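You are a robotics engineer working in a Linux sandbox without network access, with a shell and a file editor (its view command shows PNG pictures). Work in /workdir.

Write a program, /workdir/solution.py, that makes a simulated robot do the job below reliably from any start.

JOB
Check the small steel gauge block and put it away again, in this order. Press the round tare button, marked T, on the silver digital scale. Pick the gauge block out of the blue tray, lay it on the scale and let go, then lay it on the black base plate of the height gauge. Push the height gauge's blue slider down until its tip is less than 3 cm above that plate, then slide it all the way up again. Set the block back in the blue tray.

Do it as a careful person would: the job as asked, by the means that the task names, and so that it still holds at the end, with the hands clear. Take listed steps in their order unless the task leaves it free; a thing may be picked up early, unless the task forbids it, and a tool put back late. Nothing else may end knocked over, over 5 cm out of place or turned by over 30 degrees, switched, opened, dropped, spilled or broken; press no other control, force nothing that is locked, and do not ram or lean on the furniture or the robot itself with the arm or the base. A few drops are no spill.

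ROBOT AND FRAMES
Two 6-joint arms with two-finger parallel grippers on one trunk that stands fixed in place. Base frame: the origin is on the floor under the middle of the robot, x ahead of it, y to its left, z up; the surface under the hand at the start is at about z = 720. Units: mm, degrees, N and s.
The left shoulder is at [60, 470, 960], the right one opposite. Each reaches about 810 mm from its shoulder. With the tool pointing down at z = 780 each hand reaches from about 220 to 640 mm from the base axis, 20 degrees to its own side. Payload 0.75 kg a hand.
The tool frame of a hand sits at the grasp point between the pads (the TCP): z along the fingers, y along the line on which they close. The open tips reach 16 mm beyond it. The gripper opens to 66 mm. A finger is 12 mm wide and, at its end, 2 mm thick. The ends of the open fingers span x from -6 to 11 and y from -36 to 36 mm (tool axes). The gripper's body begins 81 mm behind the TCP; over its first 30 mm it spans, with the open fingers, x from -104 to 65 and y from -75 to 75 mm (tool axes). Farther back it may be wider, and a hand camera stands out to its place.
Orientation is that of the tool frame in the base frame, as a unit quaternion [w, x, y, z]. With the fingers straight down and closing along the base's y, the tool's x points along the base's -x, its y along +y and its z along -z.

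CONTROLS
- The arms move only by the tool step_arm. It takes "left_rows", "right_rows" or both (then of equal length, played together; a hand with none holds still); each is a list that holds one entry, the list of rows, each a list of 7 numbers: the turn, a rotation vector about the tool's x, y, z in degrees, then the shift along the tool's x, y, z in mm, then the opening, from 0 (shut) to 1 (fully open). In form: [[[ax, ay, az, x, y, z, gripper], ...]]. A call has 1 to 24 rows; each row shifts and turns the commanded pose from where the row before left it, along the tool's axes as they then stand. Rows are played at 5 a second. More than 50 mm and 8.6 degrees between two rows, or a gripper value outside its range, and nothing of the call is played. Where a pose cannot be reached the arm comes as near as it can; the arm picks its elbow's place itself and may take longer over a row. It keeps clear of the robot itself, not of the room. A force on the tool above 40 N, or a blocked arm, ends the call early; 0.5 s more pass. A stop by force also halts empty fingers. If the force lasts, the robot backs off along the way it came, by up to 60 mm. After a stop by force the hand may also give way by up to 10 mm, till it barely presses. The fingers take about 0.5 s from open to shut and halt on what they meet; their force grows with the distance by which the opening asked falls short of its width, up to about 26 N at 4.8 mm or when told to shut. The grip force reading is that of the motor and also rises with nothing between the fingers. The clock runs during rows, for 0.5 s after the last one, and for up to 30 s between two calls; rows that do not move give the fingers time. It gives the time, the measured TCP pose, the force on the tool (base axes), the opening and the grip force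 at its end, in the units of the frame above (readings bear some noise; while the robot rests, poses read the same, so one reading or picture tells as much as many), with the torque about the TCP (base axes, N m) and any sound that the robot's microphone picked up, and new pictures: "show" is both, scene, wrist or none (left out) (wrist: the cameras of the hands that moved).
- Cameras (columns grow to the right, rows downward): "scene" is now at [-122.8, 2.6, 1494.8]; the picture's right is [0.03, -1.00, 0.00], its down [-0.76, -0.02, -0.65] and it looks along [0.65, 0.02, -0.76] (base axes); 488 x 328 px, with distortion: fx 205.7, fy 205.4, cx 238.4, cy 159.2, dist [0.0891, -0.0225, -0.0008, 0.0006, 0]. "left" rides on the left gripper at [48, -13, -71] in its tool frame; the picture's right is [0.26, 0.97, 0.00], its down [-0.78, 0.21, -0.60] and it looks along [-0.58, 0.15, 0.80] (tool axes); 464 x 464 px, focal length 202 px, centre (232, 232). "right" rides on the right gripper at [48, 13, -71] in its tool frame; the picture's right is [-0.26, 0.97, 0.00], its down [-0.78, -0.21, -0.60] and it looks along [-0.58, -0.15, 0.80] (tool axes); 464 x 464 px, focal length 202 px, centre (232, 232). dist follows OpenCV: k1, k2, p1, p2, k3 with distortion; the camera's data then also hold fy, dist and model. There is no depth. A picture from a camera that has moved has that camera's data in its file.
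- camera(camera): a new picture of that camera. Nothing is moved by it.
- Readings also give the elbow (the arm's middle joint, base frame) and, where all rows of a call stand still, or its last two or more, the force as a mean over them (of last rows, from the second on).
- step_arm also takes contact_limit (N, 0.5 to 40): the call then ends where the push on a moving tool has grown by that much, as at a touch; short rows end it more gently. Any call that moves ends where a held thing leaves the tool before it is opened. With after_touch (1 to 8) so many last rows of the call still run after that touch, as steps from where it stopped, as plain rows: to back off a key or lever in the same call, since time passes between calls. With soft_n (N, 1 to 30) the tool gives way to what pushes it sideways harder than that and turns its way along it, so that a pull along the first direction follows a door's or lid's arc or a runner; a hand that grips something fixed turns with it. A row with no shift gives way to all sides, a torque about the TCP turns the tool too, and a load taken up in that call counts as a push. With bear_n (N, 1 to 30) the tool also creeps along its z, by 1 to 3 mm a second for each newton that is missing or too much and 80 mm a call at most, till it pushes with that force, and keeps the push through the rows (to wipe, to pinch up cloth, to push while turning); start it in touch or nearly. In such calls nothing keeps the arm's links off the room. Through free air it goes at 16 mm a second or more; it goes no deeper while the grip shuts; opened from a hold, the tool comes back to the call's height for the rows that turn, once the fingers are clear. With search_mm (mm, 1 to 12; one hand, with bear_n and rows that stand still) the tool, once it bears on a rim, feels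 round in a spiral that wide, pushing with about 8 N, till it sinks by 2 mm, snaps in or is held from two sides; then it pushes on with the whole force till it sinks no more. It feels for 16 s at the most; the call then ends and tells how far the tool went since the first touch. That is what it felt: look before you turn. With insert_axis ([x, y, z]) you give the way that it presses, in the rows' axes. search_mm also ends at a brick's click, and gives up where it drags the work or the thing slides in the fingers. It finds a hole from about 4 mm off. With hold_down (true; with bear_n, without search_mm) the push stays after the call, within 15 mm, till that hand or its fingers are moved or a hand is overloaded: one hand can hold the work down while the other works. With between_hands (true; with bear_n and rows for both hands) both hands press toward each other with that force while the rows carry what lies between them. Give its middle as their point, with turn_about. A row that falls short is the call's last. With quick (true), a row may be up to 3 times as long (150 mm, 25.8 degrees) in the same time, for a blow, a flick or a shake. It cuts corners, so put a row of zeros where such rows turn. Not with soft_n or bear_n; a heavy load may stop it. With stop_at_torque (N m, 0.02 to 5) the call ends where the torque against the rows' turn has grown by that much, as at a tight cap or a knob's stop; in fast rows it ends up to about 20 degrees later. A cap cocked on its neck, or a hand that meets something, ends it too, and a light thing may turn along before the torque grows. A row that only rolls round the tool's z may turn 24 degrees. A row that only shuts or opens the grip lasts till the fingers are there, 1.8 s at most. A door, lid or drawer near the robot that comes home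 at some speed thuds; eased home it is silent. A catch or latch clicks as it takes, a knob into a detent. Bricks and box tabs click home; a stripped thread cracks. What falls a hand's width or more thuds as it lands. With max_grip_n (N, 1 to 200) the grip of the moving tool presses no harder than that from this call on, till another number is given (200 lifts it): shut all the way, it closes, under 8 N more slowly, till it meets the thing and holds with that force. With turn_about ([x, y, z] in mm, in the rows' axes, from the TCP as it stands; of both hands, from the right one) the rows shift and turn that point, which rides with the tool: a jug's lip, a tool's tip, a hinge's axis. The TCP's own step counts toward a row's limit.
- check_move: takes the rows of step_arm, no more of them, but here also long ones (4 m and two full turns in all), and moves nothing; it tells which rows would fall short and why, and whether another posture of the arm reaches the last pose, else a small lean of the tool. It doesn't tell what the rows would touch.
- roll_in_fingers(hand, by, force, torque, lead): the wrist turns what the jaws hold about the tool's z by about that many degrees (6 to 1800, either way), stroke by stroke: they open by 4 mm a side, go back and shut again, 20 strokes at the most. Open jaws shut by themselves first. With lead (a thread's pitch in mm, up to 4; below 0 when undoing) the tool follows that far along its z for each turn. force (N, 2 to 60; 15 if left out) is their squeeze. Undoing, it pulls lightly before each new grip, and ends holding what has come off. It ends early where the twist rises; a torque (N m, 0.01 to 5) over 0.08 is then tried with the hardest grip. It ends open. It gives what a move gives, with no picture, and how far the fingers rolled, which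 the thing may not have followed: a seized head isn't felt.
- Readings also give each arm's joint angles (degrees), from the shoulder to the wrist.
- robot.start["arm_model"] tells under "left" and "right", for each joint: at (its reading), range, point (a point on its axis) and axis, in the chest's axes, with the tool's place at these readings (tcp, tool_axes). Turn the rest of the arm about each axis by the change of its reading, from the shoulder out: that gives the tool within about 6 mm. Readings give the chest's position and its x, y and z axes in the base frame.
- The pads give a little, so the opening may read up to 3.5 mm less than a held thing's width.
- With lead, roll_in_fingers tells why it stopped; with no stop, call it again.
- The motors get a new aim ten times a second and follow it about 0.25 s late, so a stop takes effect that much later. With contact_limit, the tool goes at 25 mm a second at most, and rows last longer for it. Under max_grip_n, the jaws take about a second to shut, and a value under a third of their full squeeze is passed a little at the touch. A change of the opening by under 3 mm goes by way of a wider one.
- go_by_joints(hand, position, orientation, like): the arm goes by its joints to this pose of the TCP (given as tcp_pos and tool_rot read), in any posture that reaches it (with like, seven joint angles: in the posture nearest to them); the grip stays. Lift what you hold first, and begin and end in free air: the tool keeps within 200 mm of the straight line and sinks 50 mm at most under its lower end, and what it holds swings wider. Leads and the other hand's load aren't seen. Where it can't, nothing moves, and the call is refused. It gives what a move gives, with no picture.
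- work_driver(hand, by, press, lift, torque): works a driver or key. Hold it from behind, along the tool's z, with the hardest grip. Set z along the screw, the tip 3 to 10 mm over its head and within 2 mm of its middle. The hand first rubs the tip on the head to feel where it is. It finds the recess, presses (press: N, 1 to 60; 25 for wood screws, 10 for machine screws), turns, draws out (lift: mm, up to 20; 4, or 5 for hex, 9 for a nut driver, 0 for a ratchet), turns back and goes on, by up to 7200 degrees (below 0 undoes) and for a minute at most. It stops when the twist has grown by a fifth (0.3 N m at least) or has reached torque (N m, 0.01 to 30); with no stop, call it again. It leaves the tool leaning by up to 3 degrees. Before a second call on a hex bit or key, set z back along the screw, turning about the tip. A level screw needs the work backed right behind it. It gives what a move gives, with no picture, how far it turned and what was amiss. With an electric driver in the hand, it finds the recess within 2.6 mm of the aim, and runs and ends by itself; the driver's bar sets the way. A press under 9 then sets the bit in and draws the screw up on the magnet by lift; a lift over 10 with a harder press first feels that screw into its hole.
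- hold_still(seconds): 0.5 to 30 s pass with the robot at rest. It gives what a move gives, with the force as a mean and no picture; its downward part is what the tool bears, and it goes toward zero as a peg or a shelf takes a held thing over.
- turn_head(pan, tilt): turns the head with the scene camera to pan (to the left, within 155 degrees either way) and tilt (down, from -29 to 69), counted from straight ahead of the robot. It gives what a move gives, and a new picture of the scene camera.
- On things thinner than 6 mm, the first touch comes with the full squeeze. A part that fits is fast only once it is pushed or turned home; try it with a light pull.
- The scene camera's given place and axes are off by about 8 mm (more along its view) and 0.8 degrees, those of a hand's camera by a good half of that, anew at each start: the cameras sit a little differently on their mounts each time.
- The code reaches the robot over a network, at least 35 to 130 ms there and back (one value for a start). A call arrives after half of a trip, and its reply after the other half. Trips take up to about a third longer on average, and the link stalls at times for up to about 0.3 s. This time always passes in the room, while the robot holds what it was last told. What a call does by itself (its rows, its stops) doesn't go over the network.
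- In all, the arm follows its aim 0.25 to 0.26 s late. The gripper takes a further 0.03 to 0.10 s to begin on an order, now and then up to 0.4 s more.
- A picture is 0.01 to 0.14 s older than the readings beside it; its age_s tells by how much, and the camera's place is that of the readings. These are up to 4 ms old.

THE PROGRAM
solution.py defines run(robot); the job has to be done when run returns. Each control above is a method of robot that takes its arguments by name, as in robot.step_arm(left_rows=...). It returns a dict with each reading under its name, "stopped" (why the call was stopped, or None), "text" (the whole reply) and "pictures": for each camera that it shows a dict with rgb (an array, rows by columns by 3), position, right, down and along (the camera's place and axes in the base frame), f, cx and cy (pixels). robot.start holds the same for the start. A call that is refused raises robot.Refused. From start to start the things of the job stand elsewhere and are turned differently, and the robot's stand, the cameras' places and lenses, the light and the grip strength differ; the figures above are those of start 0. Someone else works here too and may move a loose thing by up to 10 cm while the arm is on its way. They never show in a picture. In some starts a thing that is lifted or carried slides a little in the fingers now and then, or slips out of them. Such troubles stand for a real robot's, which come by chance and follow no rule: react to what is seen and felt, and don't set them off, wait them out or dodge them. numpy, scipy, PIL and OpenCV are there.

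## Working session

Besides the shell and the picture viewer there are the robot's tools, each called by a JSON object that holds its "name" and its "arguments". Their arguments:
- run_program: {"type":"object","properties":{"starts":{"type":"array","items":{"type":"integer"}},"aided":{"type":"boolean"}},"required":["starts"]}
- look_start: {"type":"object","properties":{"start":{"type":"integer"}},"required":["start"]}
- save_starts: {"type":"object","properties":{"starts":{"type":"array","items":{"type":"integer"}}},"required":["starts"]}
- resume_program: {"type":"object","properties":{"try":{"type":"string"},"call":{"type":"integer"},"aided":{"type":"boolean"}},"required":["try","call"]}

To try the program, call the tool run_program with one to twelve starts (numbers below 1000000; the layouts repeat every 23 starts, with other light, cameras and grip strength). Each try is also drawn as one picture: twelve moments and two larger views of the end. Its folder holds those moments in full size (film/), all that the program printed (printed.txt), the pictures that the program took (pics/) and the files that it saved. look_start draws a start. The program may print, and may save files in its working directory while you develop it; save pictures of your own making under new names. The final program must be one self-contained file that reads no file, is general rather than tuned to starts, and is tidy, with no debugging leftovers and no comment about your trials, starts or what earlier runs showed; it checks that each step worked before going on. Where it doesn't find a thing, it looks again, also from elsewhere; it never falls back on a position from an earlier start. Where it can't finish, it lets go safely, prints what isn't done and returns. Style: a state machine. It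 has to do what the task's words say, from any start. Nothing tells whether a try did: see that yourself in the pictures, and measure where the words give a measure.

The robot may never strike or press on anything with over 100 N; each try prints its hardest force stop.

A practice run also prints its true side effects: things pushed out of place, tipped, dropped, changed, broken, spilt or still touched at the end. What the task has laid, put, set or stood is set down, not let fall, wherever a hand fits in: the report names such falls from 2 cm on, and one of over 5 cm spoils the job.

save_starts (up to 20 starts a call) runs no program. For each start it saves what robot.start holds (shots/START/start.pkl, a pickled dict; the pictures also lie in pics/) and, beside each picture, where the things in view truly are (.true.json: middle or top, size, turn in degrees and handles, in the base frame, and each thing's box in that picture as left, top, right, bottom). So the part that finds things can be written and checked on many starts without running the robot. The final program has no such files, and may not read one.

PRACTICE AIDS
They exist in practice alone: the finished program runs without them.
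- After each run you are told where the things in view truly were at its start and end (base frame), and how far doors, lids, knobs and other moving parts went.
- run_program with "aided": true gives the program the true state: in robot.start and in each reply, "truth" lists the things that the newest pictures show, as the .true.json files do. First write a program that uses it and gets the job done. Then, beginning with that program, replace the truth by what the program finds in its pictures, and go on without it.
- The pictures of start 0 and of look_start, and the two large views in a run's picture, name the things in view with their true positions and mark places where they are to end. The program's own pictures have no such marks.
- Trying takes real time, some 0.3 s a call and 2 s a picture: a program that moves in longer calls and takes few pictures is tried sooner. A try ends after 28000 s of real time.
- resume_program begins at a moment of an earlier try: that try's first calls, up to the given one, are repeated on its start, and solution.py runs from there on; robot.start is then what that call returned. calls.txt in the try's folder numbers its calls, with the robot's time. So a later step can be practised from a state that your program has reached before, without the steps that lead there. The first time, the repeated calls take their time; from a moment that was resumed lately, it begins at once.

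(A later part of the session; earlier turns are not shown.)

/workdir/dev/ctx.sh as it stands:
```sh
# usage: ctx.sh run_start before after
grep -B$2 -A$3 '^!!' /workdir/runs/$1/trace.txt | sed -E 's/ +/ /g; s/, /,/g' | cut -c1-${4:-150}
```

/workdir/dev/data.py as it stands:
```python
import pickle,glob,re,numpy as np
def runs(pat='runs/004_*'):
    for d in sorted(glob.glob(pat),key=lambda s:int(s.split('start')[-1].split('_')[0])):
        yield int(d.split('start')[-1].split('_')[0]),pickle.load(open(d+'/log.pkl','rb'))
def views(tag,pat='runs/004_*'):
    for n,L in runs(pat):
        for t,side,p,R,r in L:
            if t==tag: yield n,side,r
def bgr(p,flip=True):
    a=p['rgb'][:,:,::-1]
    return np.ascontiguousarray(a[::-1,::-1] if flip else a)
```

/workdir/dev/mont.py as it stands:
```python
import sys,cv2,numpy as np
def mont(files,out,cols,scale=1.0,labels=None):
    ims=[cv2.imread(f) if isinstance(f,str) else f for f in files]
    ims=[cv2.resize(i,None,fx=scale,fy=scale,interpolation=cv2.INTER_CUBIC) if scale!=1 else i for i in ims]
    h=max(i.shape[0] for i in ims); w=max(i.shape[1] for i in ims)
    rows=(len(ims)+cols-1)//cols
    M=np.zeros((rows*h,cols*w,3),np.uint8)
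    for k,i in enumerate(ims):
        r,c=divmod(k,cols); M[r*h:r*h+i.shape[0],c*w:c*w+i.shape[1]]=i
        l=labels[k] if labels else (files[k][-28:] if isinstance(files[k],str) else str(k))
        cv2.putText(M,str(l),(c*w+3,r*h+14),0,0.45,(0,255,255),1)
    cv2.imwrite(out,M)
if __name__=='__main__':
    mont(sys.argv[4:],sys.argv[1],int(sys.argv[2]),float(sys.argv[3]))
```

```bash
cd /workdir; cat src/d_vision.py src/e_camera.py; cat dev/dbg.py dev/rec.py dev/mk.sh
```

```text
# ---------------------------------------------------------------- vision

CHANCE = 0.2
BINS = 16
DIRECTIONS = [(math.cos(2 * math.pi * i / BINS), math.sin(2 * math.pi * i / BINS)) for i in range(BINS)]


def stroke(cos, sin, half):
    """A line kernel."""
    way = np.rint([half * cos, half * sin]).astype(int)
    return cv2.line(np.zeros((2 * half + 1,) * 2, np.uint8), tuple(half - way), tuple(half + way), 1)


def strength(across, along, kind):
    """How much of an edge of that kind the steps in (light, blue, green) make, from 0 to 1."""
    if kind == ANY:
        across, along = (np.sqrt(a[0] ** 2 + 1.7 * a[1] ** 2 + 4 * a[2] ** 2) for a in (across, along))
    else:
        across, along = (sum(w * c for w, c in zip(CONTRAST[kind], a) if w) for a in (across, along))
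    step = np.maximum(across - 0.8 * np.abs(along) - 0.008, 0)
    return step / (step + 0.035)


def ramp(value, zero, one):
    return np.clip((value - zero) / (one - zero), 0, 1)


class View:
    """A picture with its camera; level holds the turns about x and y and the rise that set it right."""

    def __init__(self, picture, rot, eye, pivot, blind=None):
        rgb = np.asarray(picture["rgb"])
        self.f = float(picture["f"])
        self.centre = np.array([picture["cx"] - 0.5, picture["cy"] - 0.5])
        if "dist" in picture:
            lens = np.array([[self.f, 0, self.centre[0]], [0, picture.get("fy", self.f), self.centre[1]], [0, 0, 1]])
            ideal = lens.copy()
            ideal[1, 1] = self.f
            rgb = cv2.undistort(rgb, lens, np.asarray(picture["dist"], float), None, ideal)
        self.rgb = rgb
        self.height, self.width = rgb.shape[:2]
        red, green, blue = cv2.split(np.log(cv2.GaussianBlur(rgb.astype(np.float32), (0, 0), 0.7) + 12))
        chroma = [cv2.GaussianBlur(c, (0, 0), 0.7) for c in (blue - red, green - (red + blue) / 2)]
        self.channels = [(red + green + blue) / 3] + chroma
        self.gx = np.array([cv2.Sobel(c, cv2.CV_32F, 1, 0, scale=1 / 8) for c in self.channels])
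        self.gy = np.array([cv2.Sobel(c, cv2.CV_32F, 0, 1, scale=1 / 8) for c in self.channels])
        self.clear = np.zeros((self.height, self.width), bool)
        self.clear[3:-3, 3:-3] = True
        if blind is not None:
            self.clear &= ~blind
        self.rot, self.eye, self.pivot = rot, eye, pivot
        self.level = np.zeros(3)
        self.strengths, self.maps = None, {}

    def camera(self, level=None):
        level = self.level if level is None else level
        tip = turn([level[0], level[1], 0])
        return tip @ self.rot, self.pivot + tip @ (self.eye - self.pivot) + level[2] * EZ

    def pixels(self, points, level=None):
        rot, eye = self.camera(level)
        local = (points - eye) @ rot
        return self.f * local[..., :2] / np.maximum(local[..., 2:], 1) + self.centre

    def sample(self, image, pixels):
        col, row = np.rint(np.clip(pixels, 0, [self.width - 1, self.height - 1])).astype(int).T
        return image[row, col].T

    def shows(self, pixels):
        return self.sample(self.clear, pixels)

    def telling(self):
        """The pixels that can tell of an edge: in sight, and not washed out by glare."""
        light = self.channels[0]
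        glare = light > max(np.percentile(light, 99.5) - 0.035, math.log(215))
        return self.clear & (cv2.erode(glare.astype(np.uint8), np.ones((5, 5))) == 0)

    def apart_from(self, things):
        """The same view, in which the edges of these things tell of nothing else."""
        taken = np.zeros(self.clear.shape, np.uint8)
        for thing in things:
            index = self.matches(thing, None, [other for other in things if other is not thing], 1.0)[0]
            middles = thing.to_world(thing.edge_places()[index])
            ways = 5 * thing.model.edges["along"][index] @ yawed(thing.yaw).T
            for middle, way in zip(middles, ways):
                start, end = np.rint(self.pixels(np.array([middle - way, middle + way]))).astype(int).tolist()
                cv2.line(taken, start, end, 1, round(2 + 2.5 * self.f / norm(middle - self.eye)))
        other = copy.copy(self)
        other.telling, other.maps = self.telling & (taken == 0), {}
        return other

    def sight(self, thing, shifts, level=None, keep=slice(None)):
        """For each shift of the thing and each edge point: pixel, outward normal, kind, facing."""
        rot, eye = self.camera(level)
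        edges = thing.model.edges[keep]
        into = (yawed(thing.yaw).T @ rot).astype(np.float32)
        at = (thing.edge_places()[keep] @ into + (thing.place - eye) @ rot).astype(np.float32)
        shifts = (shifts @ rot).astype(np.float32)

        def dot(vectors):
            return shifts @ vectors.T + (at * vectors).sum(1)

        along = edges["along"] @ into
        x, y, z = (shifts[:, None, i] + at[:, i] for i in range(3))
        side = np.sign(dot(np.cross(edges["out"] @ into, along)))
        normal_x = side * (along[:, 1] * z - along[:, 2] * y)
        normal_y = side * (along[:, 2] * x - along[:, 0] * z)
        front1, front2 = dot(edges["face1"] @ into) < 0, dot(edges["face2"] @ into) < 0
        kind = np.where(edges["flat"] | (front1 != front2), edges["kind"], ANY)
        zoom = self.f / np.maximum(z, 1)
        centre = self.centre.astype(np.float32)
        return x * zoom + centre[0], y * zoom + centre[1], normal_x, normal_y, kind, (front1 | front2) & (z > 15)

    def strength_maps(self, slack):
        """Edge strength by kind and direction, as found within slack pixels; -1 where blind."""
        if self.strengths is None:
            self.strengths = np.empty((len(CONTRAST), BINS, self.height, self.width), np.float32)
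            for i, (cos, sin) in enumerate(DIRECTIONS):
                across, along = -(cos * self.gx + sin * self.gy), cos * self.gy - sin * self.gx
                smear = stroke(-sin, cos, 2)
                for kind in range(len(CONTRAST)):
                    found = strength(across, along, kind) * self.clear
                    self.strengths[kind, i] = cv2.filter2D(found, -1, smear / smear.sum())
        if slack not in self.maps:
            self.maps[slack] = np.array([[np.where(self.telling, cv2.dilate(found, stroke(*way, slack)), -1)
                                          for found, way in zip(kind, DIRECTIONS)] for kind in self.strengths])
        return self.maps[slack]

    def surfaces(self):
        """How much each pixel looks like each kind of surface, with the room taken as grey."""
        light, blue, green = (c - np.median(c[self.clear]) for c in self.channels)
        slope = np.hypot(self.gx[0], self.gy[0])
        plain = ramp(slope, 0.09, 0.04) * ramp(np.abs(blue), 0.28, 0.16)
        return {"blue plastic": ramp(blue, 0.16, 0.28) * ramp(green, -0.045, -0.025),
                "steel": plain * ramp(light, -0.55, -0.1), "stone": plain * ramp(light, 0.7, 0.35),
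                "polish": ramp(slope, 0.2, 0.08) * ramp(green, 0.07, 0.04) * ramp(blue, -0.6, -0.4)}

    def likeness(self, thing, shifts=np.zeros((1, 3))):
        """How far the thing's plain faces look as they should, at each shift."""
        result = np.ones(len(shifts))
        for points, surface in thing.model.faces:
            pixels = self.pixels(thing.to_world(points) + shifts[:, None])
            shown = self.shows(pixels)
            result *= (self.sample(self.surfaces[surface], pixels) * shown).sum(1) / np.maximum(shown.sum(1), 3)
        return result

    def rate(self, thing, shifts, level, slack):
        """Mean edge strength of the thing at each shift, lowered where some of it is out of sight."""
        keep = slice(None, None, 1 + len(thing.model.edges) // 130)
        col, row, normal_x, normal_y, kind, facing = self.sight(thing, shifts, level, keep)
        direction = np.rint(np.arctan2(normal_y, normal_x) * (BINS / 2 / math.pi)).astype(np.int32) % BINS
        col = np.clip(col + 0.5, 0, self.width - 1).astype(np.int32)
        row = np.clip(row + 0.5, 0, self.height - 1).astype(np.int32)
        found = self.strength_maps(slack).ravel()[((kind * BINS + direction) * self.height + row) * self.width + col]
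        seen = facing & (found >= 0)
        return (found * seen).sum(1) / (0.4 * seen.sum(1) + 0.6 * facing.sum(1) + 0.08 * seen.shape[1])

    def search(self, guess, shifts, turns, levels, slack, count, by_surface=False):
        """The likeliest few (thing, level) among these shifts and turns of a guess and these levels."""
        tries = list(itertools.product(turns, levels))
        rates = np.array([self.rate(guess.moved(dyaw=angle), shifts, level, slack) for angle, level in tries])
        if by_surface:
            rates *= np.array([self.likeness(guess.moved(dyaw=angle), shifts) for angle, _ in tries])
        apart = 0.1 * np.ptp(guess.model.edges["at"][:, :2], axis=0).max()
        found = []
        while len(found) < count and rates.max() > 0:
            i, j = np.unravel_index(rates.argmax(), rates.shape)
            angle, level = tries[i]
            found.append((guess.moved(shifts[j, 0], shifts[j, 1], angle), level))
            alike = [abs(wrap(a - angle, guess.model.symmetry)) < 15 and norm(lv - level) < 0.1 for a, lv in tries]
            rates[np.ix_(alike, np.linalg.norm(shifts - shifts[j], axis=1) < apart)] = 0
        return found

    def edges_near(self, pixels, normals, grain, kinds, reach):
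        """For each point the strongest edge within reach grains along its normal, and its strength."""
        steps = span(reach + 1, 0.5)
        tangents = normals[:, ::-1] * [-1, 1]
        line = pixels[:, None] + steps[None, :, None] * (grain * normals)[:, None]
        lines = [(line + aside * tangents[:, None]).astype(np.float32) for aside in (-1.5, 0, 1.5)]
        gx, gy = (np.array([sum(cv2.remap(c, at, None, cv2.INTER_LINEAR) for at in lines) / 3 for c in slope])
                  for slope in (self.gx, self.gy))
        across, along = -(normals[:, :1] * gx + normals[:, 1:] * gy), normals[:, :1] * gy - normals[:, 1:] * gx
        found = self.shows(line).astype(float)
        for kind in set(kinds):
            found[kinds == kind] *= strength(across[:, kinds == kind], along[:, kinds == kind], kind)
        left, mid, right = found[:, :-2], found[:, 1:-1], found[:, 2:]
        peak = mid * (mid >= left) * (mid >= right)
        best = (np.arange(len(pixels)), (peak * np.exp(-0.5 * (steps[1:-1] / reach) ** 2)).argmax(1))
        finer = 0.25 * (right - left)[best] / np.maximum((2 * mid - left - right)[best], 1e-6)
        return pixels + (steps[1:-1][best[1]] + np.clip(finer, -0.25, 0.25))[:, None] * grain * normals, peak[best]

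    def matches(self, thing, level, others, reach):
        """The thing's edge points in sight: index, normal per grain, matching pixel, strength.

        A grain is a pixel, or close by as many pixels as the model's own error makes.
        """
        col, row, normal_x, normal_y, kind, facing = (a[0] for a in self.sight(thing, np.zeros((1, 3)), level))
        pixels, normals = np.stack([col, row], 1), np.stack([normal_x, normal_y], 1)
        points, eye = thing.to_world(thing.edge_places()), self.camera(level)[1]
        index = np.flatnonzero(facing & self.sample(self.telling, pixels))
        for other in [thing] + others:
            index = index[~other.hides(points[index], eye)]
        normals = normals[index] / np.maximum(np.linalg.norm(normals[index], axis=1, keepdims=True), 1e-9)
        if not len(index):
            return index, normals, normals, np.zeros(0)
        grain = np.maximum(thing.model.error * self.f / np.linalg.norm(points[index] - eye, axis=1, keepdims=True), 1)
        return (index, normals / grain) + self.edges_near(pixels[index], normals, grain, kind[index], reach)

    def fit(self, guesses, spreads, level, level_spread, reaches, others=()):
        """Fit things (x, y, yaw, travel) and the level together; returns both, with scores."""
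        spread = np.concatenate([level_spread, *spreads]) + 1e-3
        change = np.r_[level - self.level, np.zeros(4 * len(guesses))]

        def moved(change):
            return [g.moved(*change[3 + 4 * i:7 + 4 * i]) for i, g in enumerate(guesses)], self.level + change[:3]

        def match_all(reach):
            things, level = moved(change)
            return [self.matches(t, level, [o for o in things if o is not t] + list(others), reach) for t in things]

        for reach in reaches:
            found = match_all(reach)

            def misses(change):
                things, level = moved(change)
                return np.concatenate([((self.pixels(t.to_world(t.edge_places()[index]), level) - to) * normals).sum(1)
                                       for t, (index, normals, to, _) in zip(things, found)])

            miss = misses(change)
            slopes = np.array([(misses(change + 0.01 * e) - miss) / 0.01 for e in np.eye(len(change))]).T
            step = robust_step(miss, slopes, np.concatenate([f[3] for f in found]), reach, change, spread)
            change = change + step
        things, level = moved(change)
        for thing, (index, _, _, found) in zip(things, match_all(1.0)):
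            thing.seen = len(index) / len(thing.model.edges)
            thing.score = found.sum() / (len(index) + 0.04 * len(thing.model.edges))
            thing.evidence = (found - CHANCE).sum() / len(thing.model.edges)
        return things, level

    def proof(self, thing, level, others=()):
        """A stricter score, for wide searches: each side of the thing must show, and its faces look right."""
        index, _, _, found = self.matches(thing, level, list(others), 1.0)
        out = thing.model.edges["out"][index]
        sides = np.rint(np.arctan2(out[:, 1], out[:, 0]) / (math.pi / 2)).astype(int) % 4
        counts = np.bincount(sides, minlength=4)
        weights = np.minimum(counts, 10) + 1e-6
        mean = np.exp(np.average(np.log(np.bincount(sides, found, 4) / np.maximum(counts, 1) + 0.05), weights=weights))
        share = len(index) / max(self.sight(thing, np.zeros((1, 3)), level)[-1].sum(), 1)
        return (mean - 0.05) * math.sqrt(share) * self.likeness(thing)[0]


def robust_step(miss, slopes, trust, reach, change, spread):
    """A least-squares step that discounts stray edges and is held back by the prior spreads."""
    step = np.zeros(len(change))
    for width in (0.8, 0.5, 0.35, 0.35):
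        weight = 0.5 * trust / (1 + ((miss + slopes @ step) / (width * reach + 0.2)) ** 2) ** 2 / max(1, reach / 3)
        normal = slopes.T @ (slopes * weight[:, None]) + np.diag(spread ** -2.0)
        step = -np.linalg.solve(normal, slopes.T @ (weight * miss) + change / spread ** 2)
    return step



# ---------------------------------------------------------------- the hand cameras

def finger_outline(width, eye):
    """The outline of both fingers as a hand camera sees it, in the tool frame."""
    parts = []
    for side in (1, -1):
        corners = np.array([(-16.1, 4.2, -30), (-0.5, 0, 16), (10, 0, 16), (15.5, 15.7, -15)])
        corners = (corners + (width / 2 + 0.15) * EY) * (1, side, 1)
        for start, end, count in zip(corners, corners[1:], (16, 5, 12)):
            at = start + np.outer((np.arange(count) + 0.5) / count, end - start)
            parts.append(edge_points(at, (end - start) / norm(end - start), at - corners.mean(0),
                                     eye - at, eye - at, DARK, True))
    return Model(parts, [])


class Mount:
    """Where a camera sits on its hand, in the tool frame."""

    FINGER_HULLS = ([(-1, -1, 17), (11, -1, 17), (11, 3, 17), (-26, 4, -55), (-26, 30, -55), (19, 22, -28), (19, 3, -28)],
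                    [(19, 3, -24), (19, 28, -24), (26, 3, -42), (26, 32, -42), (-26, 4, -55), (-26, 32, -55),
                     (-26, 4, -80), (-26, 32, -80), (22, 4, -78), (22, 32, -78)])

    def __init__(self, picture, pose):
        self.rot = nearest_rotation(pose.rot.T @ axes_of(picture))
        self.eye = pose.to_local(picture["position"])
        self.given = self.rot, self.eye, self.eye
        self.score = 0.0

    def measure(self, picture, width):
        """Take the camera's turn and place from the open fingers, if this picture shows them best."""
        view = View(picture, *self.given)
        guess = Thing(finger_outline(width, view.eye), 0, 0, 0, 0)
        shifts = grid(span(12, 1.5), span(12, 1.5), [0])
        tries = view.search(guess, shifts, [0], grid([0], [0], span(12, 3)), 3, 8)
        fits = [view.fit([g], [(6, 6, 0.4, 0)], level, (0.4, 0.4, 6), (5, 3, 2, 1.5, 1.5)) for g, level in tries]
        (fingers,), level = max(fits, key=lambda fit: fit[0][0].score, default=([guess], None))
        if fingers.score > max(self.score, 0.4):
            rot, eye = view.camera(level)
            self.rot, self.eye, self.score = yawed(-fingers.yaw) @ rot, fingers.to_local(eye), fingers.score

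    def blind(self, picture, width, laden):
        """The pixels that the fingers and their load cover."""
        hulls = [(np.array(hull) + width / 2 * EY) * (1, side, 1) for hull in self.FINGER_HULLS for side in (1, -1)]
        if laden:
            hulls.append(PAD + grid((-22, 22), (-width / 2 - 2, width / 2 + 2), (-14, 14)))
        mask = np.zeros(np.shape(picture["rgb"])[:2], np.uint8)
        for hull in hulls:
            local = (hull - self.eye) @ self.rot
            pixels = picture["f"] * local[:, :2] / np.maximum(local[:, 2:], 2) + (picture["cx"], picture["cy"])
            cv2.fillConvexPoly(mask, cv2.convexHull(pixels.astype(np.int32)), 1)
        return cv2.dilate(mask, np.ones((5, 5))) > 0
_N=[0]
def _wrap(cls,name,after):
    f=getattr(cls,name)
    def g(self,*a,**k):
        pre=(dict(self.things),self.block,self.support,a[0].level.copy()) if cls is Bench else None
        t0=_tm.process_time(); r=f(self,*a,**k); after(self,a,r,pre,_tm.process_time()-t0); return r
    setattr(cls,name,g)
_V=[]
def _enc(t): return None if t is None else ([k for k,m in list(MODELS.items())+list(enumerate(BLOCK_LIES)) if m is t.model][0],*t.place,t.yaw,t.travel)
def _shot(kind):
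    def after(b,a,r,pre,dt):
        if kind=='tr' and a[1].model in BLOCK_LIES: return
        v=a[0]; _N[0]+=1; tag=f'{_N[0]:02d}{kind}'
        t={'sv':lambda:b.things[a[1]],'tr':lambda:r,'sl':lambda:b.things['gauge'],'fb':lambda:b.block,'ov':lambda:r}[kind]()
        ok=r is not None and r is not False
        say(' ',tag,'OK' if ok else 'FAIL',*((_enc(t)[0],t.score,t.seen,t.place,t.yaw,t.travel) if t and ok else ()),'lv',v.level,b.support if kind=='fb' else '',f'{dt:.1f}s')
        things=b.all()+[b.block]
        if kind=='tr' and r: things=[x for x in things if x is not a[1]]+[r]
        if kind=='ov': things=[r]
        _draw(v,things,tag)
        _V.append(dict(tag=tag,rgb=v.rgb,f=v.f,centre=v.centre,rot=v.rot,eye=v.eye,pivot=v.pivot,clear=np.packbits(v.clear),level=pre[3],things={k:_enc(t) for k,t in pre[0].items()},block=_enc(pre[1]),support=pre[2],
            args=[_enc(x) if isinstance(x,Thing) else x for x in a[1:]],result=_enc(t) if ok else None,level_after=v.level,call=len(_R.log)-1))
    return after
for _n,_k in (('survey','sv'),('track','tr'),('measure_slider','sl'),('find_block','fb'),('overview','ov')): _wrap(Bench,_n,_shot(_k))
def _st(h,a,r,pre,dt):
    R=h.reply; s=h.side; x=[l for l in R['text'].split('\n') if not l.startswith(('t:','left_','right_','chest','head','left joints','right joints','stops so far'))]
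    say(f'   #{len(_R.log)-1}',s[0],R['t'],len(a[0]),h.pose.place,'miss',(h.pose.place-a[0][-1].place) if a[0] else '','F',R[s+'_contact_force'],'w',h.width,R[s+'_finger_force'],'j',R[s+'_joint angles'][1],*[l[:130] for l in x])
_wrap(Hand,'follow',_st)
for _n in ('find','tare','pick','lay','check','slide_down','slide_up','clear','recover','seek_block'):
    def _mk(n):
        f=getattr(Job,n)
        def g(self):
            say('==',n,self.step,'call',len(_R.log)-1)
            try: return f(self)
            except Trouble as e: say('!!',str(e)); raise
        setattr(Job,n,g)
    _mk(_n)
for _n in ('plan_press','plan_carry','plan_fork'):
    def _mk(n):
        f=globals()[n]
        def g(*a):
            t0=_tm.process_time(); r=f(*a); say(' ',n,r[0].side,*r[1:],f'{_tm.process_time()-t0:.1f}s'); return r
        globals()[n]=g
    _mk(_n)
_sink=Hand.sink
def _f(h,goal,*a,**k):
    r=_sink(h,goal,*a,**k); say('  sink',r,'miss',h.pose.place-goal.place); return r
Hand.sink=_f
def run(robot):
    global _R
    _R=Rec(robot)
    try: Job(_R).run()
    finally:
        for n,k,r in _R.log[1:]: r.pop('pictures',None)
        _R.dump(); _pk.dump(_V,open('views.pkl','wb'))

# ---- development only: recording
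import pickle as _pk, time as _tm
class Rec:
    def __init__(s,robot): s._r=robot; s.log=[('start',{},robot.start)]; s.start=robot.start; s.Refused=robot.Refused
    def __getattr__(s,n):
        f=getattr(s._r,n)
        def g(**k):
            r=f(**k); s.log.append((n,k,r)); return r
        return g
    def dump(s): _pk.dump(s.log,open('log.pkl','wb'))
def _draw(v,things,name):
    s=2; im=cv2.resize(np.ascontiguousarray(v.rgb[:,:,::-1]),None,fx=s,fy=s,interpolation=cv2.INTER_CUBIC)
    things=[t for t in things if t]
    for t in things:
        i,n,to,f=v.matches(t,None,[o for o in things if o is not t],1.0)
        for u,ff in zip(v.pixels(t.to_world(t.edge_places()[i])),f): cv2.circle(im,tuple(np.rint((u+.5)*s-.5).astype(int)),1,(0,255,0) if ff>.3 else (0,0,255),-1)
    cv2.imwrite(name+'.jpg',np.ascontiguousarray(im[::-1,::-1]) if v.width==v.height else im)
_F=None
def say(*a):
    global _F
    _F=_F or open('trace.txt','w')
    print(*[np.round(x,1).tolist() if isinstance(x,np.ndarray) else round(float(x),2) if isinstance(x,(float,np.floating)) else x for x in a],file=_F,flush=True)
cd /workdir
if [ "$1" = final ]; then cat src/*.py > solution.py; else cat src/*.py dev/rec.py dev/dbg.py > solution.py; fi
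python -c "exec(open('solution.py').read())"
```

```bash
cd /workdir; cat src/f_arm.py src/i_plan.py; for s in 18 21 3 9; do echo == $s; sh dev/ctx.sh 016_start$s 6 1 200 | head -30; done
```

```text
# ---------------------------------------------------------------- reach and clearance

UPPER_ARM, FOREARM, HAND_LENGTH, FULL_OPENING = 305.8, 300.0, 199.8, 66.0
TOOL_ON_WRIST = np.array([[0, 0, 1], [0, 1, 0], [-1, 0, 0]], float)
PAD = np.array([4.7, 0, 12.0])
FINGERTIP = np.array([4.7, 0, 16.0])
TIP_CORNERS = np.array([(-0.5, 0, 16), (10.2, 0, 16)])
PLATFORM = Thing(Model([np.zeros(0, EDGE)], [((-125, 0, 420), (300, 620, 415), 0)]), 0, 0, 0, 0)
CLUTTER_TOP = BENCH + 32


def pointing(heading, tilt, roll=0):
    """Tool axes with the fingers down, then swung out by tilt toward the heading."""
    return yawed(heading) @ turn(-tilt * EY) @ np.diag([-1.0, 1, -1]) @ yawed(roll)


@functools.lru_cache(maxsize=None)
def hand_points(opening):
    """Points all over the outside of a hand, in the tool frame."""
    sections = np.array([[(-0.5, 0, 16), (-0.5, 2, 16), (10, 0, 16), (10, 2, 16)],
                         [(-19, 4, -38), (-19, 22, -38), (22, 3, -38), (22, 27, -38)],
                         [(-26, 4, -80), (-26, 32, -80), (26, 4, -80), (26, 32, -80)]])
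    finger = np.vstack([*np.linspace(sections[0], sections[1], 7), *np.linspace(sections[1], sections[2], 4)[1:]])
    finger = finger + opening / 2 * EY
    return np.vstack([finger, finger * (1, -1, 1), grid((38, 52, 65), (-25, 0, 25), (-58, -75, -95)),
                      grid(span(34, 17), span(75, 15), [-81]), grid((-34, 34), span(75, 25), [-111]),
                      grid((-104, -87, -70, -52), span(34, 17), [-100]), grid([-104], (-30, 0, 30), (-130, -160)),
                      grid((-45, 45), (-45, 45), (-140, -170, -200, -230))])


def clearances(points, things, floor):
    return np.min([points[:, 2] - floor] + [thing.distance(points) for thing in [PLATFORM, *things]], axis=0)


class Arm:
    """Joints here are heading, slopes of upper arm and forearm, and the wrist's twist, bend and roll."""

    def __init__(self, side):
        self.shoulder = np.array([60.0, 470.0 if side == "left" else -470.0, 960.0])

    def joints(self, pose):
        way = pose.backed(HAND_LENGTH).place - self.shoulder
        reach = norm(way)
        heading, slope = math.degrees(math.atan2(way[1], way[0])), math.degrees(math.asin(way[2] / reach))
        above, below = (math.degrees(math.acos(np.clip((a * a + reach * reach - b * b) / (2 * a * reach), -1, 1)))
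                        for a, b in ((UPPER_ARM, FOREARM), (FOREARM, UPPER_ARM)))
        hand = turn((slope - below) * EY) @ yawed(-heading) @ pose.rot @ TOOL_ON_WRIST.T
        wrist = (math.atan2(hand[1, 0], -hand[2, 0]), math.acos(np.clip(hand[0, 0], -1, 1)),
                 math.atan2(hand[0, 1], hand[0, 2]))
        return np.array([heading, slope + above, slope - below, *np.degrees(wrist)])

    def elbow_and_wrist(self, joints):
        elbow = self.shoulder + UPPER_ARM * yawed(joints[0]) @ turn(-joints[1] * EY) @ EX
        return elbow, elbow + FOREARM * yawed(joints[0]) @ turn(-joints[2] * EY) @ EX

    def pose(self, joints):
        heading, _, slope, twist, bend, roll = joints
        rot = yawed(heading) @ turn(-slope * EY) @ turn(twist * EX) @ turn(bend * EY) @ turn(roll * EX)
        return Pose(self.elbow_and_wrist(joints)[1] + HAND_LENGTH * rot[:, 0], rot @ TOOL_ON_WRIST)

    @staticmethod
    def spare(joints):
        """Degrees left to the nearest joint limit or straight joint."""
        heading, upper, fore, twist, bend, roll = joints
        return min(130 - abs(heading), upper - 9.5, (upper - fore - 20) / 2, 155 - upper + fore,
                   170 - abs(twist), bend - 12, 123 - bend, 170 - abs(roll))

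    def swing(self, start, end, step):
        """Poses from one to another with all joints turning evenly."""
        first, last = self.joints(start), self.joints(end)
        count = max(len(start.line_to(end, 0.8 * step)), math.ceil(np.abs(last - first).max() / 6))
        return [self.pose(joints) for joints in np.linspace(first, last, count + 1)[1:]]

    def within_reach(self, pose):
        """The pose drawn in level toward the shoulder as far as needed."""
        way = pose.backed(HAND_LENGTH).place - self.shoulder
        excess = norm(way[:2]) - math.sqrt(max(565 ** 2 - way[2] ** 2, 0))
        return pose.shifted(-max(excess, 0) * way * (1, 1, 0) / norm(way[:2]))


# ---------------------------------------------------------------- choosing poses

TILTS = (8, 14, 20, 25, 30, 36, 42)
TIP_GAP = 3.5
SLIDE = 70.0
FORK_OPENING = 30.0
# How the block is held: its model, the tool's tilt, quarter turns, opening and height over the planned one.
Grip = collections.namedtuple("Grip", "model tilt quarter opening height")
# How the fingers straddle the slider's tab: their heading from the gauge's, their tilt and their roll.
Fork = collections.namedtuple("Fork", "bearing tilt roll")


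def grip_pose(place, heading, tilt):
    """The pads over a place on a level surface, with the fingertips just clear of it."""
    rot = pointing(heading, tilt)
    pose = Pose(place - rot @ PAD, rot)
    return pose.raised(place[2] + TIP_GAP - pose.to_world(TIP_CORNERS)[:, 2].min())


def button_pose(scale, heading, tilt):
    """The foremost corner of the shut fingers on the button."""
    rot = pointing(heading, tilt)
    return Pose(scale.to_world(BUTTON) - rot @ (TIP_CORNERS[1] - 1.5 * EX), rot)


def fork_pose(gauge, travel, bearing, tilt, roll):
    """The fingers above and below the slider's tab, when it is that far down."""
    rot = pointing(gauge.yaw + bearing, tilt, roll)
    tab = gauge.to_world(TAB - 2 * EY - travel * EZ)
    return Pose(tab - rot @ (FINGERTIP - 7 * EZ), rot)


def fork_play(tilt):
    """How far the forked fingers move from the middle before one of them meets the tab."""
    pitch = math.radians(abs(90 - tilt))
    return (FORK_OPENING / 2 - 10 * math.sin(pitch)) / math.cos(pitch) - TAB_HALF[2]


def lifting_tilt(hand, gauge, travel, bearing, roll, slope):
    """The fork's tilt at that travel for a given slope of the upper arm.

    Far out the shoulder can hold the slider's weight but not raise it, so the wrist does the lifting.
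    """
    tilts = np.arange(110, 45, -8)
    slopes = [hand.joints(fork_pose(gauge, travel, bearing, tilt, roll))[1] for tilt in tilts]
    return float(np.interp(slope, np.maximum.accumulate(slopes), tilts))


def wrist_cost(hand, pose):
    twist, _, roll = hand.joints(pose)[3:]
    return (twist / 120) ** 2 + (roll / 120) ** 2


def cheapest(options, what):
    """The option, a tuple that begins with its cost, that costs least."""
    best = min(options, key=lambda option: option[0], default=(math.inf,))
    if best[0] == math.inf:
        raise Trouble(f"no hand can get at {what}")
    return best


def plan_press(hands, bench):
    """Hand, heading and tilt for the tare button."""
    def options():
        for hand, tilt, heading in itertools.product(hands, TILTS, span(120, 15)):
            pose = button_pose(bench.things["scale"], heading, tilt)
            cost = hand.strain([pose.raised(-8), pose.raised(45)], bench.all(but="scale"), 0)
            yield cost + (tilt / 25) ** 2 + wrist_cost(hand, pose), hand, heading, tilt

    return cheapest(options(), "the tare button")[1:]


def tip_cost(bench, pose, opening):
    """How near the fingertips pass to a wall or to the button on their way down to a pose."""
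    tips = pose.to_world(grid((-1, 10), (-opening / 2 - 1, opening / 2 + 1), [16]))
    room = clearances(np.vstack([tips + height * EZ for height in range(8, 46, 5)]), bench.all(), 0).min()
    button = np.linalg.norm(tips - bench.things["scale"].to_world(BUTTON), axis=1).min()
    return 6 * ramp(room, 10, 2) ** 2 + 5 * ramp(button, 20, 12) if room > 1 else math.inf


def grasp_options(hand, bench, block, tilt):
    """Ways to grip the block: cost, quarter turns from its long axis, opening."""
    for quarter, play in itertools.product(range(4), (24, 14, 8)):
        opening = 2 * block.model.half[1 - quarter % 2] + play
        pose = grip_pose(block.place, block.yaw + 90 * quarter, tilt)
        cost = hand.strain([pose, pose.raised(45)], bench.all(), opening) + tip_cost(bench, pose, opening)
        yield cost + wrist_cost(hand, pose) + 0.6 * (quarter % 2) + (24 - play) / 8, quarter, opening


def lay_options(hand, bench, name, tilt, quarter, opening):
    """Ways to lay the block on a thing: cost, place on the thing, heading."""
    thing, (centre, half) = bench.things[name], BEDS[name]
    free_x, free_y = np.subtract(half, 26)
    toward = thing.place - hand.arm.shoulder
    headings = math.degrees(math.atan2(toward[1], toward[0])) + span(60, 20)
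    if name == "tray":
        headings = thing.yaw + 90 * quarter + np.array([0, 180, 20, -20, 160, 200, 90, 270])
    for shift, heading in itertools.product(grid(span(free_x, free_x / 2), span(free_y, free_y / 2), [0]), headings):
        pose = grip_pose(thing.to_world(centre + shift), heading, tilt)
        askew = abs(wrap(heading - 90 * quarter - thing.yaw, 180)) / 20 if name == "tray" else 0
        under_tip = 3 * ramp(norm((centre + shift - TIP)[:2]), 34, 20) if name == "gauge" else 0
        cost = (norm(shift) / 50) ** 2 + askew + under_tip + wrist_cost(hand, pose)
        yield cost, pose, centre + shift, heading


def plan_lay(hand, bench, name, tilt, quarter, opening):
    """The best way to lay the block on a thing: cost, place on the thing, heading."""
    best = (math.inf, None, None)
    for cost, pose, spot, heading in sorted(lay_options(hand, bench, name, tilt, quarter, opening), key=lambda o: o[0]):
        if cost < best[0]:
            cost += hand.strain([pose, pose.raised(45)], bench.all(), opening) + tip_cost(bench, pose, opening)
            if cost < best[0]:
                best = cost, spot, heading
    return best


def plan_carry(hands, bench, block, name):
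    """Hand, tilt, quarter turns and opening with which the block can be both picked and laid.

    The first hand is preferred.
    """
    def options():
        for (rank, hand), tilt in itertools.product(enumerate(hands), TILTS):
            cost, quarter, opening = min(grasp_options(hand, bench, block, tilt))
            if cost < math.inf:
                cost += plan_lay(hand, bench, name, tilt, quarter, opening)[0]
                yield cost + (tilt / 35) ** 2 + 6 * rank, hand, tilt, quarter, opening

    return cheapest(options(), "the block and its next place")[1:]


def rank_hands(hands, bench):
    """The hands, with the one first that best reaches all three places of the block."""
    return sorted(hands, key=lambda hand: sum(
        min(min(plan_lay(hand, bench, name, tilt, 0, 44)[0] + (tilt / 35) ** 2 for tilt in TILTS[::2]), 50)
        for name in BEDS))


def plan_fork(hands, bench):
    """Hand, and bearing, tilt and roll, for pushing the slider down and lifting it again."""
    gauge = bench.things["gauge"]

    def strain(hand, travel, *style):
        pose = fork_pose(gauge, travel, *style)
        things = bench.all(but="gauge") + [gauge.moved(dtravel=travel - gauge.travel)]
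        return hand.strain([pose, pose.backed(70)], things, 50)

    def options():
        for hand, bearing, tilt, roll in itertools.product(hands, range(0, 101, 10), (55, 62, 70, 78), (90, -90)):
            cost = sum(strain(hand, travel, bearing, tilt, roll) for travel in (SLIDE + 12, -12))
            if cost < math.inf:
                lowest = fork_pose(gauge, SLIDE - 5, bearing, tilt, roll)
                last_tilt = lifting_tilt(hand, gauge, -15, bearing, roll, hand.joints(lowest)[1])
                cost += strain(hand, -15, bearing, last_tilt, roll) + wrist_cost(hand, lowest) / 2
                yield cost + ((tilt - 72) / 15) ** 2 + ((bearing - 50) / 60) ** 2, hand, Fork(bearing, tilt, roll)

    return cheapest(options(), "the slider")[1:]


def plan_vantage(hand, bench, pose, distance):
    """A pose about that far off a working pose, from which the hand's camera sees it."""
    options = []
    for back, up in ((1, 0), (0.7, 0.4), (0.4, 0.7), (0, 0.9), (0.6, 0), (0, 0.6)):
        vantage = pose.backed(back * distance).raised(up * distance)
        options.append((hand.strain([vantage], bench.all(), FULL_OPENING) + 3 * (1 - back), vantage))
    return cheapest(options, "a place to look from")[1]


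def plan_glance(hands, bench, place, tried):
    """Hand and pose from which to look for the block about a place, other than from the tried directions."""
    def options():
        for (rank, hand), tilt, heading in itertools.product(enumerate(hands), TILTS[::2], span(90, 30)):
            pose = grip_pose(place, heading, tilt)
            cost = hand.strain([pose.backed(130)], bench.all(), FULL_OPENING) + wrist_cost(hand, pose)
            cost += sum(6 * ramp(norm(pose.backed(200).place - old.backed(200).place), 120, 0) for old in tried)
            yield cost + (tilt / 25) ** 2 + 3 * rank, hand, pose

    return cheapest(options(), "the block")[1:]
== 18
 #80 l 157.8 0 [445.4,202.5,907.7] miss F [11.1,-8.8,-6.5] w 19.0 27.9 j 13.3
 21sv OK gauge 0.58 0.32 [544.3,195.1,720.0] 1.15 1.4 lv [2.0,-0.1,1.6] 1.5s
 #81 l 160.9 4 [498.6,195.0,846.2] miss [-0.9,0.6,13.5] F [-12.4,8.0,2.1] w 19.0 28.5 j 27.4
 #82 l 161.9 1 [500.2,195.1,834.2] miss [0.7,0.7,1.5] F [-12.9,9.1,3.7] w 19.0 28.0 j 29.2
 #83 l 162.6 0 [500.4,194.9,834.3] miss F [-12.6,7.4,4.2] w 19.0 28.0 j 29.2
 22tr FAIL lv [2.0,-0.1,1.6] 0.8s
!! the gauge was not where it had been
== recover 3 call 83
--
 #86 l 167.1 0 [444.0,204.1,898.5] miss F [7.3,-5.3,-7.7] w 19.0 28.5 j 14.9
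 23sv OK gauge 0.55 0.3 [544.5,195.3,720.0] 1.12 1.46 lv [2.0,-0.3,1.7] 0.9s
 #87 l 169.6 4 [498.0,193.3,847.5] miss [-1.7,-1.2,14.8] F [-12.2,9.0,3.6] w 19.0 28.1 j 27.2
 #88 l 170.5 1 [501.3,193.1,834.2] miss [1.6,-1.4,1.5] F [-13.7,10.7,1.9] w 19.0 28.1 j 29.5
 #89 l 171.3 0 [501.5,193.1,834.3] miss F [-12.4,8.8,1.9] w 19.0 28.0 j 29.5
 24tr FAIL lv [2.0,-0.3,1.7] 0.7s
!! the gauge was not where it had been
== recover 3 call 89
--
 #92 l 175.5 0 [444.5,202.6,900.0] miss F [13.4,-10.1,-5.4] w 19.0 28.2 j 14.8
 25sv OK gauge 0.55 0.32 [544.7,195.3,720.0] 1.14 1.63 lv [2.0,-0.2,1.2] 1.2s
 #93 l 178.4 4 [497.7,193.6,847.4] miss [-2.2,-0.9,14.7] F [-12.6,9.3,3.4] w 19.0 28.3 j 27.2
 #94 l 179.3 1 [500.3,195.4,832.2] miss [0.4,0.9,-0.5] F [-11.8,7.6,4.3] w 19.0 27.5 j 29.4
 #95 l 180.1 0 [500.7,195.4,832.3] miss F [-10.9,8.1,4.4] w 19.0 28.4 j 29.4
 26tr FAIL lv [2.0,-0.2,1.2] 1.0s
!! the gauge was not where it had been
== recover 3 call 95
--
 #98 l 184.7 0 [444.4,203.5,899.7] miss F [12.0,-10.4,-6.1] w 19.0 27.6 j 14.8
 27sv OK gauge 0.54 0.3 [544.6,195.3,720.0] 1.19 1.64 lv [2.0,-0.2,1.5] 1.2s
 #99 l 187.6 4 [498.7,192.2,848.2] miss [-1.1,-2.3,15.5] F [-7.6,5.3,3.5] w 19.0 27.7 j 27.2
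== 21
 #73 l 163.5 0 [436.9,313.7,908.5] miss F [13.6,-5.4,-4.7] w 19.1 24.1 j 5.2
 21sv OK gauge 0.57 0.2 [539.8,314.9,720.0] 5.22 -0.57 lv [4.7,0.7,0.1] 1.7s
 #74 l 166.8 4 [476.8,288.2,846.0] miss [-4.7,3.5,11.8] F [-11.7,4.8,3.1] w 19.1 23.9 j 18.9
 #75 l 167.8 1 [483.5,284.6,833.1] miss [2.0,-0.1,-1.1] F [-11.6,5.5,3.8] w 19.1 23.5 j 21.6
 #76 l 168.6 0 [483.7,284.5,833.1] miss F [-11.9,5.2,2.9] w 19.1 24.0 j 21.6
 22tr FAIL lv [4.7,0.7,0.1] 0.5s
!! the gauge was not where it had been
== recover 3 call 76
--
 #78 l 172.0 0 [448.8,309.1,892.9] miss F [14.2,-5.6,-6.2] w 19.1 23.4 j 8.8
 23sv OK gauge 0.57 0.2 [539.6,312.0,720.0] 5.68 0.42 lv [4.4,0.5,-0.6] 1.4s
 #79 l 174.8 3 [480.4,286.6,843.8] miss [-1.2,5.2,9.6] F [-10.8,4.7,3.6] w 19.1 24.1 j 19.6
 #80 l 175.8 1 [482.2,280.0,835.7] miss [0.6,-1.4,1.5] F [-11.5,5.4,4.8] w 19.1 24.2 j 21.3
 #81 l 176.5 0 [482.4,279.9,835.8] miss F [-10.8,4.6,3.4] w 19.1 23.9 j 21.4
 24tr FAIL lv [4.4,0.5,-0.6] 0.5s
!! the gauge was not where it had been
== recover 3 call 81
--
 #83 l 179.9 0 [451.3,303.7,892.5] miss F [13.1,-5.4,-5.8] w 19.1 24.2 j 9.4
 25sv OK gauge 0.6 0.21 [538.9,311.0,720.0] 5.61 0.57 lv [4.3,0.4,-0.5] 1.1s
 #84 l 182.5 3 [477.0,286.0,847.1] miss [-3.9,5.5,12.8] F [-10.4,4.5,2.9] w 19.1 24.4 j 18.9
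 #85 l 183.5 1 [480.4,279.7,834.5] miss [-0.5,-0.8,0.2] F [-11.8,5.8,3.5] w 19.1 23.8 j 21.3
 #86 l 184.2 0 [480.6,279.6,834.6] miss F [-10.5,5.0,4.2] w 19.1 23.4 j 21.3
 26tr FAIL lv [4.3,0.4,-0.5] 0.8s
!! the gauge was not where it had been
== recover 3 call 86
--
 #88 l 187.8 0 [448.1,305.2,894.6] miss F [13.7,-5.9,-5.9] w 19.1 23.5 j 8.8
 27sv OK gauge 0.58 0.2 [539.8,310.3,720.0] 5.73 -0.12 lv [4.0,0.1,-0.6] 1.0s
 #89 l 190.2 3 [481.7,283.2,844.5] miss [-0.1,3.6,10.3] F [-11.9,3.9,3.9] w 19.1 24.4 j 20.0
== 3
 #66 l 145.8 1 [464.4,18.3,807.8] miss [-0.7,-0.6,-0.5] F [-13.5,14.0,2.9] w 44.4 0.0 j 45.6
 #67 l 146.7 0 [464.4,18.1,807.8] miss F [-12.3,13.1,2.6] w 44.4 0.0 j 45.6
 19fb OK 0 0.66 0.66 [466.8,19.0,738.0] -47.99 0.0 lv [0.9,-1.1,1.3] scale 0.6s
 #68 l 148.5 2 [465.6,18.7,778.6] miss [-0.7,-0.9,2.3] F [-6.5,7.3,5.3] w 44.4 0.1 j 49.0
 #69 l 149.4 0 [465.7,18.7,778.6] miss F [-6.4,5.9,4.4] w 44.4 0.0 j 49.1
 20fb FAIL lv [0.9,-1.1,1.3] scale 4.9s
!! the block was not where it had been
== recover 3 call 69
--
 #93 l 221.3 0 [455.0,300.1,907.4] miss F [13.7,-5.6,-2.6] w 19.2 26.2 j 9.4
 27sv OK gauge 0.6 0.21 [548.7,297.1,720.0] -0.28 0.53 lv [2.5,-1.0,2.7] 1.2s
 #94 l 224.2 4 [487.1,275.0,843.7] miss [-0.7,2.3,9.8] F [-10.2,4.7,3.0] w 19.2 26.4 j 22.1
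 #95 l 225.2 1 [490.0,272.1,835.2] miss [2.2,-0.6,1.3] F [-8.9,4.3,2.5] w 19.2 26.4 j 23.8
 #96 l 226.1 0 [489.9,271.2,835.2] miss F [-6.1,2.6,3.1] w 19.2 25.9 j 23.9
 28tr FAIL lv [2.5,-1.0,2.7] 1.0s
!! the gauge was not where it had been
== recover 3 call 96
--
 #98 l 230.2 0 [454.3,299.3,893.7] miss F [12.4,-5.1,-6.1] w 19.0 26.2 j 11.2
 29sv OK gauge 0.58 0.18 [549.2,297.7,720.0] -0.28 -0.52 lv [2.5,-1.0,3.4] 1.2s
 #99 l 232.8 3 [486.0,276.1,844.3] miss [-2.3,2.8,10.4] F [-10.3,4.7,2.6] w 19.0 26.5 j 22.0
 #100 l 233.9 1 [489.1,272.8,834.3] miss [0.8,-0.5,0.4] F [-11.1,3.7,2.6] w 19.0 26.1 j 23.9
 #101 l 234.8 0 [489.4,272.6,834.4] miss F [-11.5,4.2,3.5] w 19.0 26.0 j 24.0
 30tr FAIL lv [2.5,-1.0,3.4] 1.1s
!! the gauge was not where it had been
== recover 3 call 101
--
 #103 l 239.1 0 [456.6,299.1,893.5] miss F [12.5,-4.8,-5.5] w 19.0 25.8 j 11.5
 31sv OK gauge 0.6 0.19 [548.1,297.1,720.0] -0.02 0.69 lv [2.3,-0.8,2.5] 1.6s
 #104 l 242.2 3 [486.0,275.2,845.1] miss [-1.4,2.8,11.2] F [-11.0,3.5,4.1] w 19.0 25.8 j 21.9
== 9
 #72 l 147.9 0 [464.9,195.0,899.4] miss F [12.3,-9.9,-4.1] w 18.9 33.0 j 17.8
 21sv OK gauge 0.55 0.28 [548.6,186.7,720.0] -0.37 1.3 lv [-1.7,0.1,4.7] 1.3s
 #73 l 150.8 4 [516.8,188.1,851.5] miss [-2.9,0.9,17.1] F [-12.5,8.2,3.1] w 18.9 33.2 j 29.6
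 #74 l 151.8 1 [521.6,185.8,835.0] miss [1.9,-1.4,0.6] F [-12.7,9.4,2.7] w 18.9 32.8 j 32.5
 #75 l 152.6 0 [521.8,185.8,834.9] miss F [-12.0,9.0,2.8] w 18.9 33.3 j 32.5
 22tr FAIL lv [-1.7,0.1,4.7] 0.8s
!! the gauge was not where it had been
== recover 3 call 75
--
 #78 l 157.1 0 [455.2,200.3,894.1] miss F [7.3,-5.8,-8.0] w 18.9 32.7 j 16.9
 23sv OK gauge 0.56 0.24 [548.4,186.7,720.0] -0.41 1.01 lv [-1.6,0.6,6.0] 1.3s
 #79 l 160.0 4 [519.3,182.9,849.3] miss [-0.2,-4.3,14.9] F [-6.2,3.9,3.1] w 18.9 33.2 j 30.5
 #80 l 161.0 1 [519.6,186.9,834.2] miss [0.1,-0.3,-0.2] F [-11.3,7.8,2.2] w 18.9 33.5 j 32.2
 #81 l 161.8 0 [519.7,186.8,834.2] miss F [-10.9,7.6,2.9] w 18.9 33.2 j 32.3
 24tr FAIL lv [-1.6,0.6,6.0] 0.6s
!! the gauge was not where it had been
== recover 3 call 81
--
 #84 l 166.0 0 [455.4,198.3,895.4] miss F [9.9,-6.5,-7.2] w 18.9 32.2 j 16.9
 25sv OK gauge 0.57 0.25 [548.6,186.5,720.0] -0.46 0.91 lv [-1.5,0.6,5.9] 1.4s
 #85 l 169.0 4 [517.0,186.7,850.4] miss [-2.7,-0.3,16.0] F [-11.0,8.2,3.8] w 18.9 32.8 j 29.8
 #86 l 170.0 1 [520.3,185.6,835.5] miss [0.6,-1.4,1.1] F [-12.3,7.9,3.6] w 18.9 33.3 j 32.3
 #87 l 170.8 0 [520.7,185.9,835.6] miss F [-12.3,8.0,3.4] w 18.9 32.9 j 32.3
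 26tr FAIL lv [-1.5,0.6,5.9] 0.5s
!! the gauge was not where it had been
== recover 3 call 87
--
 #90 l 174.9 0 [455.2,197.8,895.4] miss F [11.5,-8.6,-7.2] w 18.9 32.4 j 17.0
 27sv OK gauge 0.57 0.24 [548.4,186.5,720.0] -0.36 0.71 lv [-1.5,0.6,6.1] 1.2s
 #91 l 177.8 4 [517.5,185.2,848.5] miss [-2.0,-1.8,14.1] F [-12.1,8.0,3.3] w 18.9 33.1 j 30.3
```

```bash
cd /workdir; python dev/mont.py /workdir/v/m.jpg 2 0.7 runs/016_start18/21sv.jpg runs/016_start18/22tr.jpg runs/016_start21/21sv.jpg runs/016_start21/22tr.jpg; cat dev/lib.py; ls runs | tail -30; grep -h "tr OK" runs/016_*/trace.txt | grep -v "scale" | head -40
```

```text
import sys,glob,os; sys.path.insert(0,'/workdir/dev'); os.chdir('/workdir')
for f in sorted(glob.glob('/workdir/src/*.py')): exec(compile(open(f).read(),f,'exec'))
from data import *
from mont import mont
import time
def draw(v,things,level=None,s=2,flip=True):
    im=cv2.resize(np.ascontiguousarray(v.rgb[:,:,::-1]),None,fx=s,fy=s,interpolation=cv2.INTER_CUBIC)
    m=cv2.resize((~v.clear).astype(np.uint8),None,fx=s,fy=s,interpolation=0)>0; im[m,2]=np.minimum(im[m,2],215)+40
    for t in things:
        i,n,to,f=v.matches(t,level,[o for o in things if o is not t],1.0)
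        for u,ff in zip(v.pixels(t.to_world(t.edge_places()[i]),level),f): cv2.circle(im,tuple(np.rint((u+.5)*s-.5).astype(int)),1,(0,255,0) if ff>.3 else (0,0,255),-1)
    return np.ascontiguousarray(im[::-1,::-1]) if flip else im
def truths(r):
    b=[t for t in r['truth'] if t['name']=='gauge block'][0]; yaw=b['yaw']+90; c=np.array(b['centre']); R=yawed(yaw)
    return {k:Thing(m,*(c+R@v)[:2],yaw) for k,m,v in(('tray',TRAY,(0,0,0)),('scale',SCALE,(120,-180,0)),('gauge',GAUGE,(195,100,0)))}
def dec(e):
    if e is None: return None
    m=MODELS[e[0]] if e[0] in MODELS else BLOCK_LIES[e[0]]
    return Thing(m,e[1],e[2],e[4],e[3],e[5])
def load(pat,kinds=None,tags=None):
    for d in sorted(glob.glob('/workdir/runs/'+pat)):
        if not os.path.exists(d+'/views.pkl'): continue
        for r in pickle.load(open(d+'/views.pkl','rb')):
            if (kinds and r['tag'][-2:] not in kinds) or (tags and r['tag'] not in tags): continue
            r['name']=os.path.basename(d).replace('start','')+'/'+r['tag']; yield r
def mk(r):
    h,w=r['rgb'].shape[:2]; clear=np.unpackbits(r['clear'])[:h*w].reshape(h,w)>0
    v=View(dict(rgb=r['rgb'],f=r['f'],cx=r['centre'][0]+.5,cy=r['centre'][1]+.5),r['rot'],r['eye'],r['pivot'],~clear); v.level=r['level'].copy()
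    b=Bench(); b.things={k:dec(e) for k,e in r['things'].items()}; b.block=dec(r['block']); b.support=r['support']
    return v,b
def sheet(ims,cols,out='/workdir/v/m.jpg',names=None):
    ims=[i.copy() for i in ims]
    for i,n in zip(ims,names or []): cv2.putText(i,n,(3,14),0,0.5,(0,255,255),1)
    H=max(i.shape[0] for i in ims);W=max(i.shape[1] for i in ims)
    ims=[np.pad(i,((0,H-i.shape[0]),(0,W-i.shape[1]),(0,0))) for i in ims]
    while len(ims)%cols: ims.append(np.zeros_like(ims[0]))
    cv2.imwrite(out,np.vstack([np.hstack(ims[i:i+cols]) for i in range(0,len(ims),cols)]))
013_start2
013_start20
013_start5
013_start7
014_start0
014_start14
014_start2
014_start20
014_start5
014_start7
015_start0
015_start1
015_start10
015_start11
015_start12
015_start3
015_start4
015_start6
015_start8
015_start9
016_start13
016_start15
016_start16
016_start17
016_start18
016_start19
016_start21
016_start22
016_start3
016_start9
  28tr OK gauge 0.55 0.27 [545.6, 426.8, 720.0] -2.79 1.8 lv [-1.7, -3.1, 5.0]  0.5s
  42tr OK tray 0.62 0.24 [355.1, 336.7, 720.0] -2.06 0.0 lv [-2.8, -1.8, 0.5]  1.0s
  22tr OK gauge 0.52 0.18 [545.1, 311.3, 720.0] 6.99 1.74 lv [4.2, -0.4, 4.2]  0.5s
  36tr OK tray 0.61 0.3 [346.3, 204.5, 720.0] 6.73 0.0 lv [1.6, 1.8, 3.8]  0.6s
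  23tr OK gauge 0.48 0.27 [604.8, -27.3, 720.0] -43.92 0.99 lv [-1.5, -2.5, 11.0]  0.8s
  37tr OK tray 0.49 0.31 [389.3, 43.1, 720.0] -45.7 0.0 lv [-3.0, -2.2, 2.4]  1.3s
  22tr OK gauge 0.49 0.22 [496.0, 175.3, 720.0] 1.16 1.88 lv [-0.7, -2.1, 7.0]  0.5s
  37tr OK tray 0.6 0.22 [305.3, 78.0, 720.0] 1.65 0.0 lv [-0.9, -1.8, 2.0]  0.6s
  22tr OK gauge 0.53 0.17 [546.2, 365.2, 720.0] -1.05 1.73 lv [-1.5, 0.3, 1.2]  0.8s
  36tr OK tray 0.6 0.29 [348.3, 271.8, 720.0] -1.53 0.0 lv [-2.9, 2.4, 2.2]  0.7s
  22tr OK gauge 0.51 0.24 [496.6, 258.2, 720.0] 0.55 2.06 lv [0.7, -1.7, 4.1]  0.9s
  36tr OK tray 0.62 0.21 [297.8, 158.8, 720.0] 0.9 0.0 lv [-0.7, -2.1, 1.5]  1.5s
  30tr OK gauge 0.5 0.17 [549.4, 186.7, 720.0] -0.0 0.66 lv [-1.6, 1.0, 5.6]  0.9s
  44tr OK tray 0.61 0.21 [342.8, 88.0, 720.0] -0.72 0.0 lv [-0.8, 0.4, 0.5]  1.4s
```

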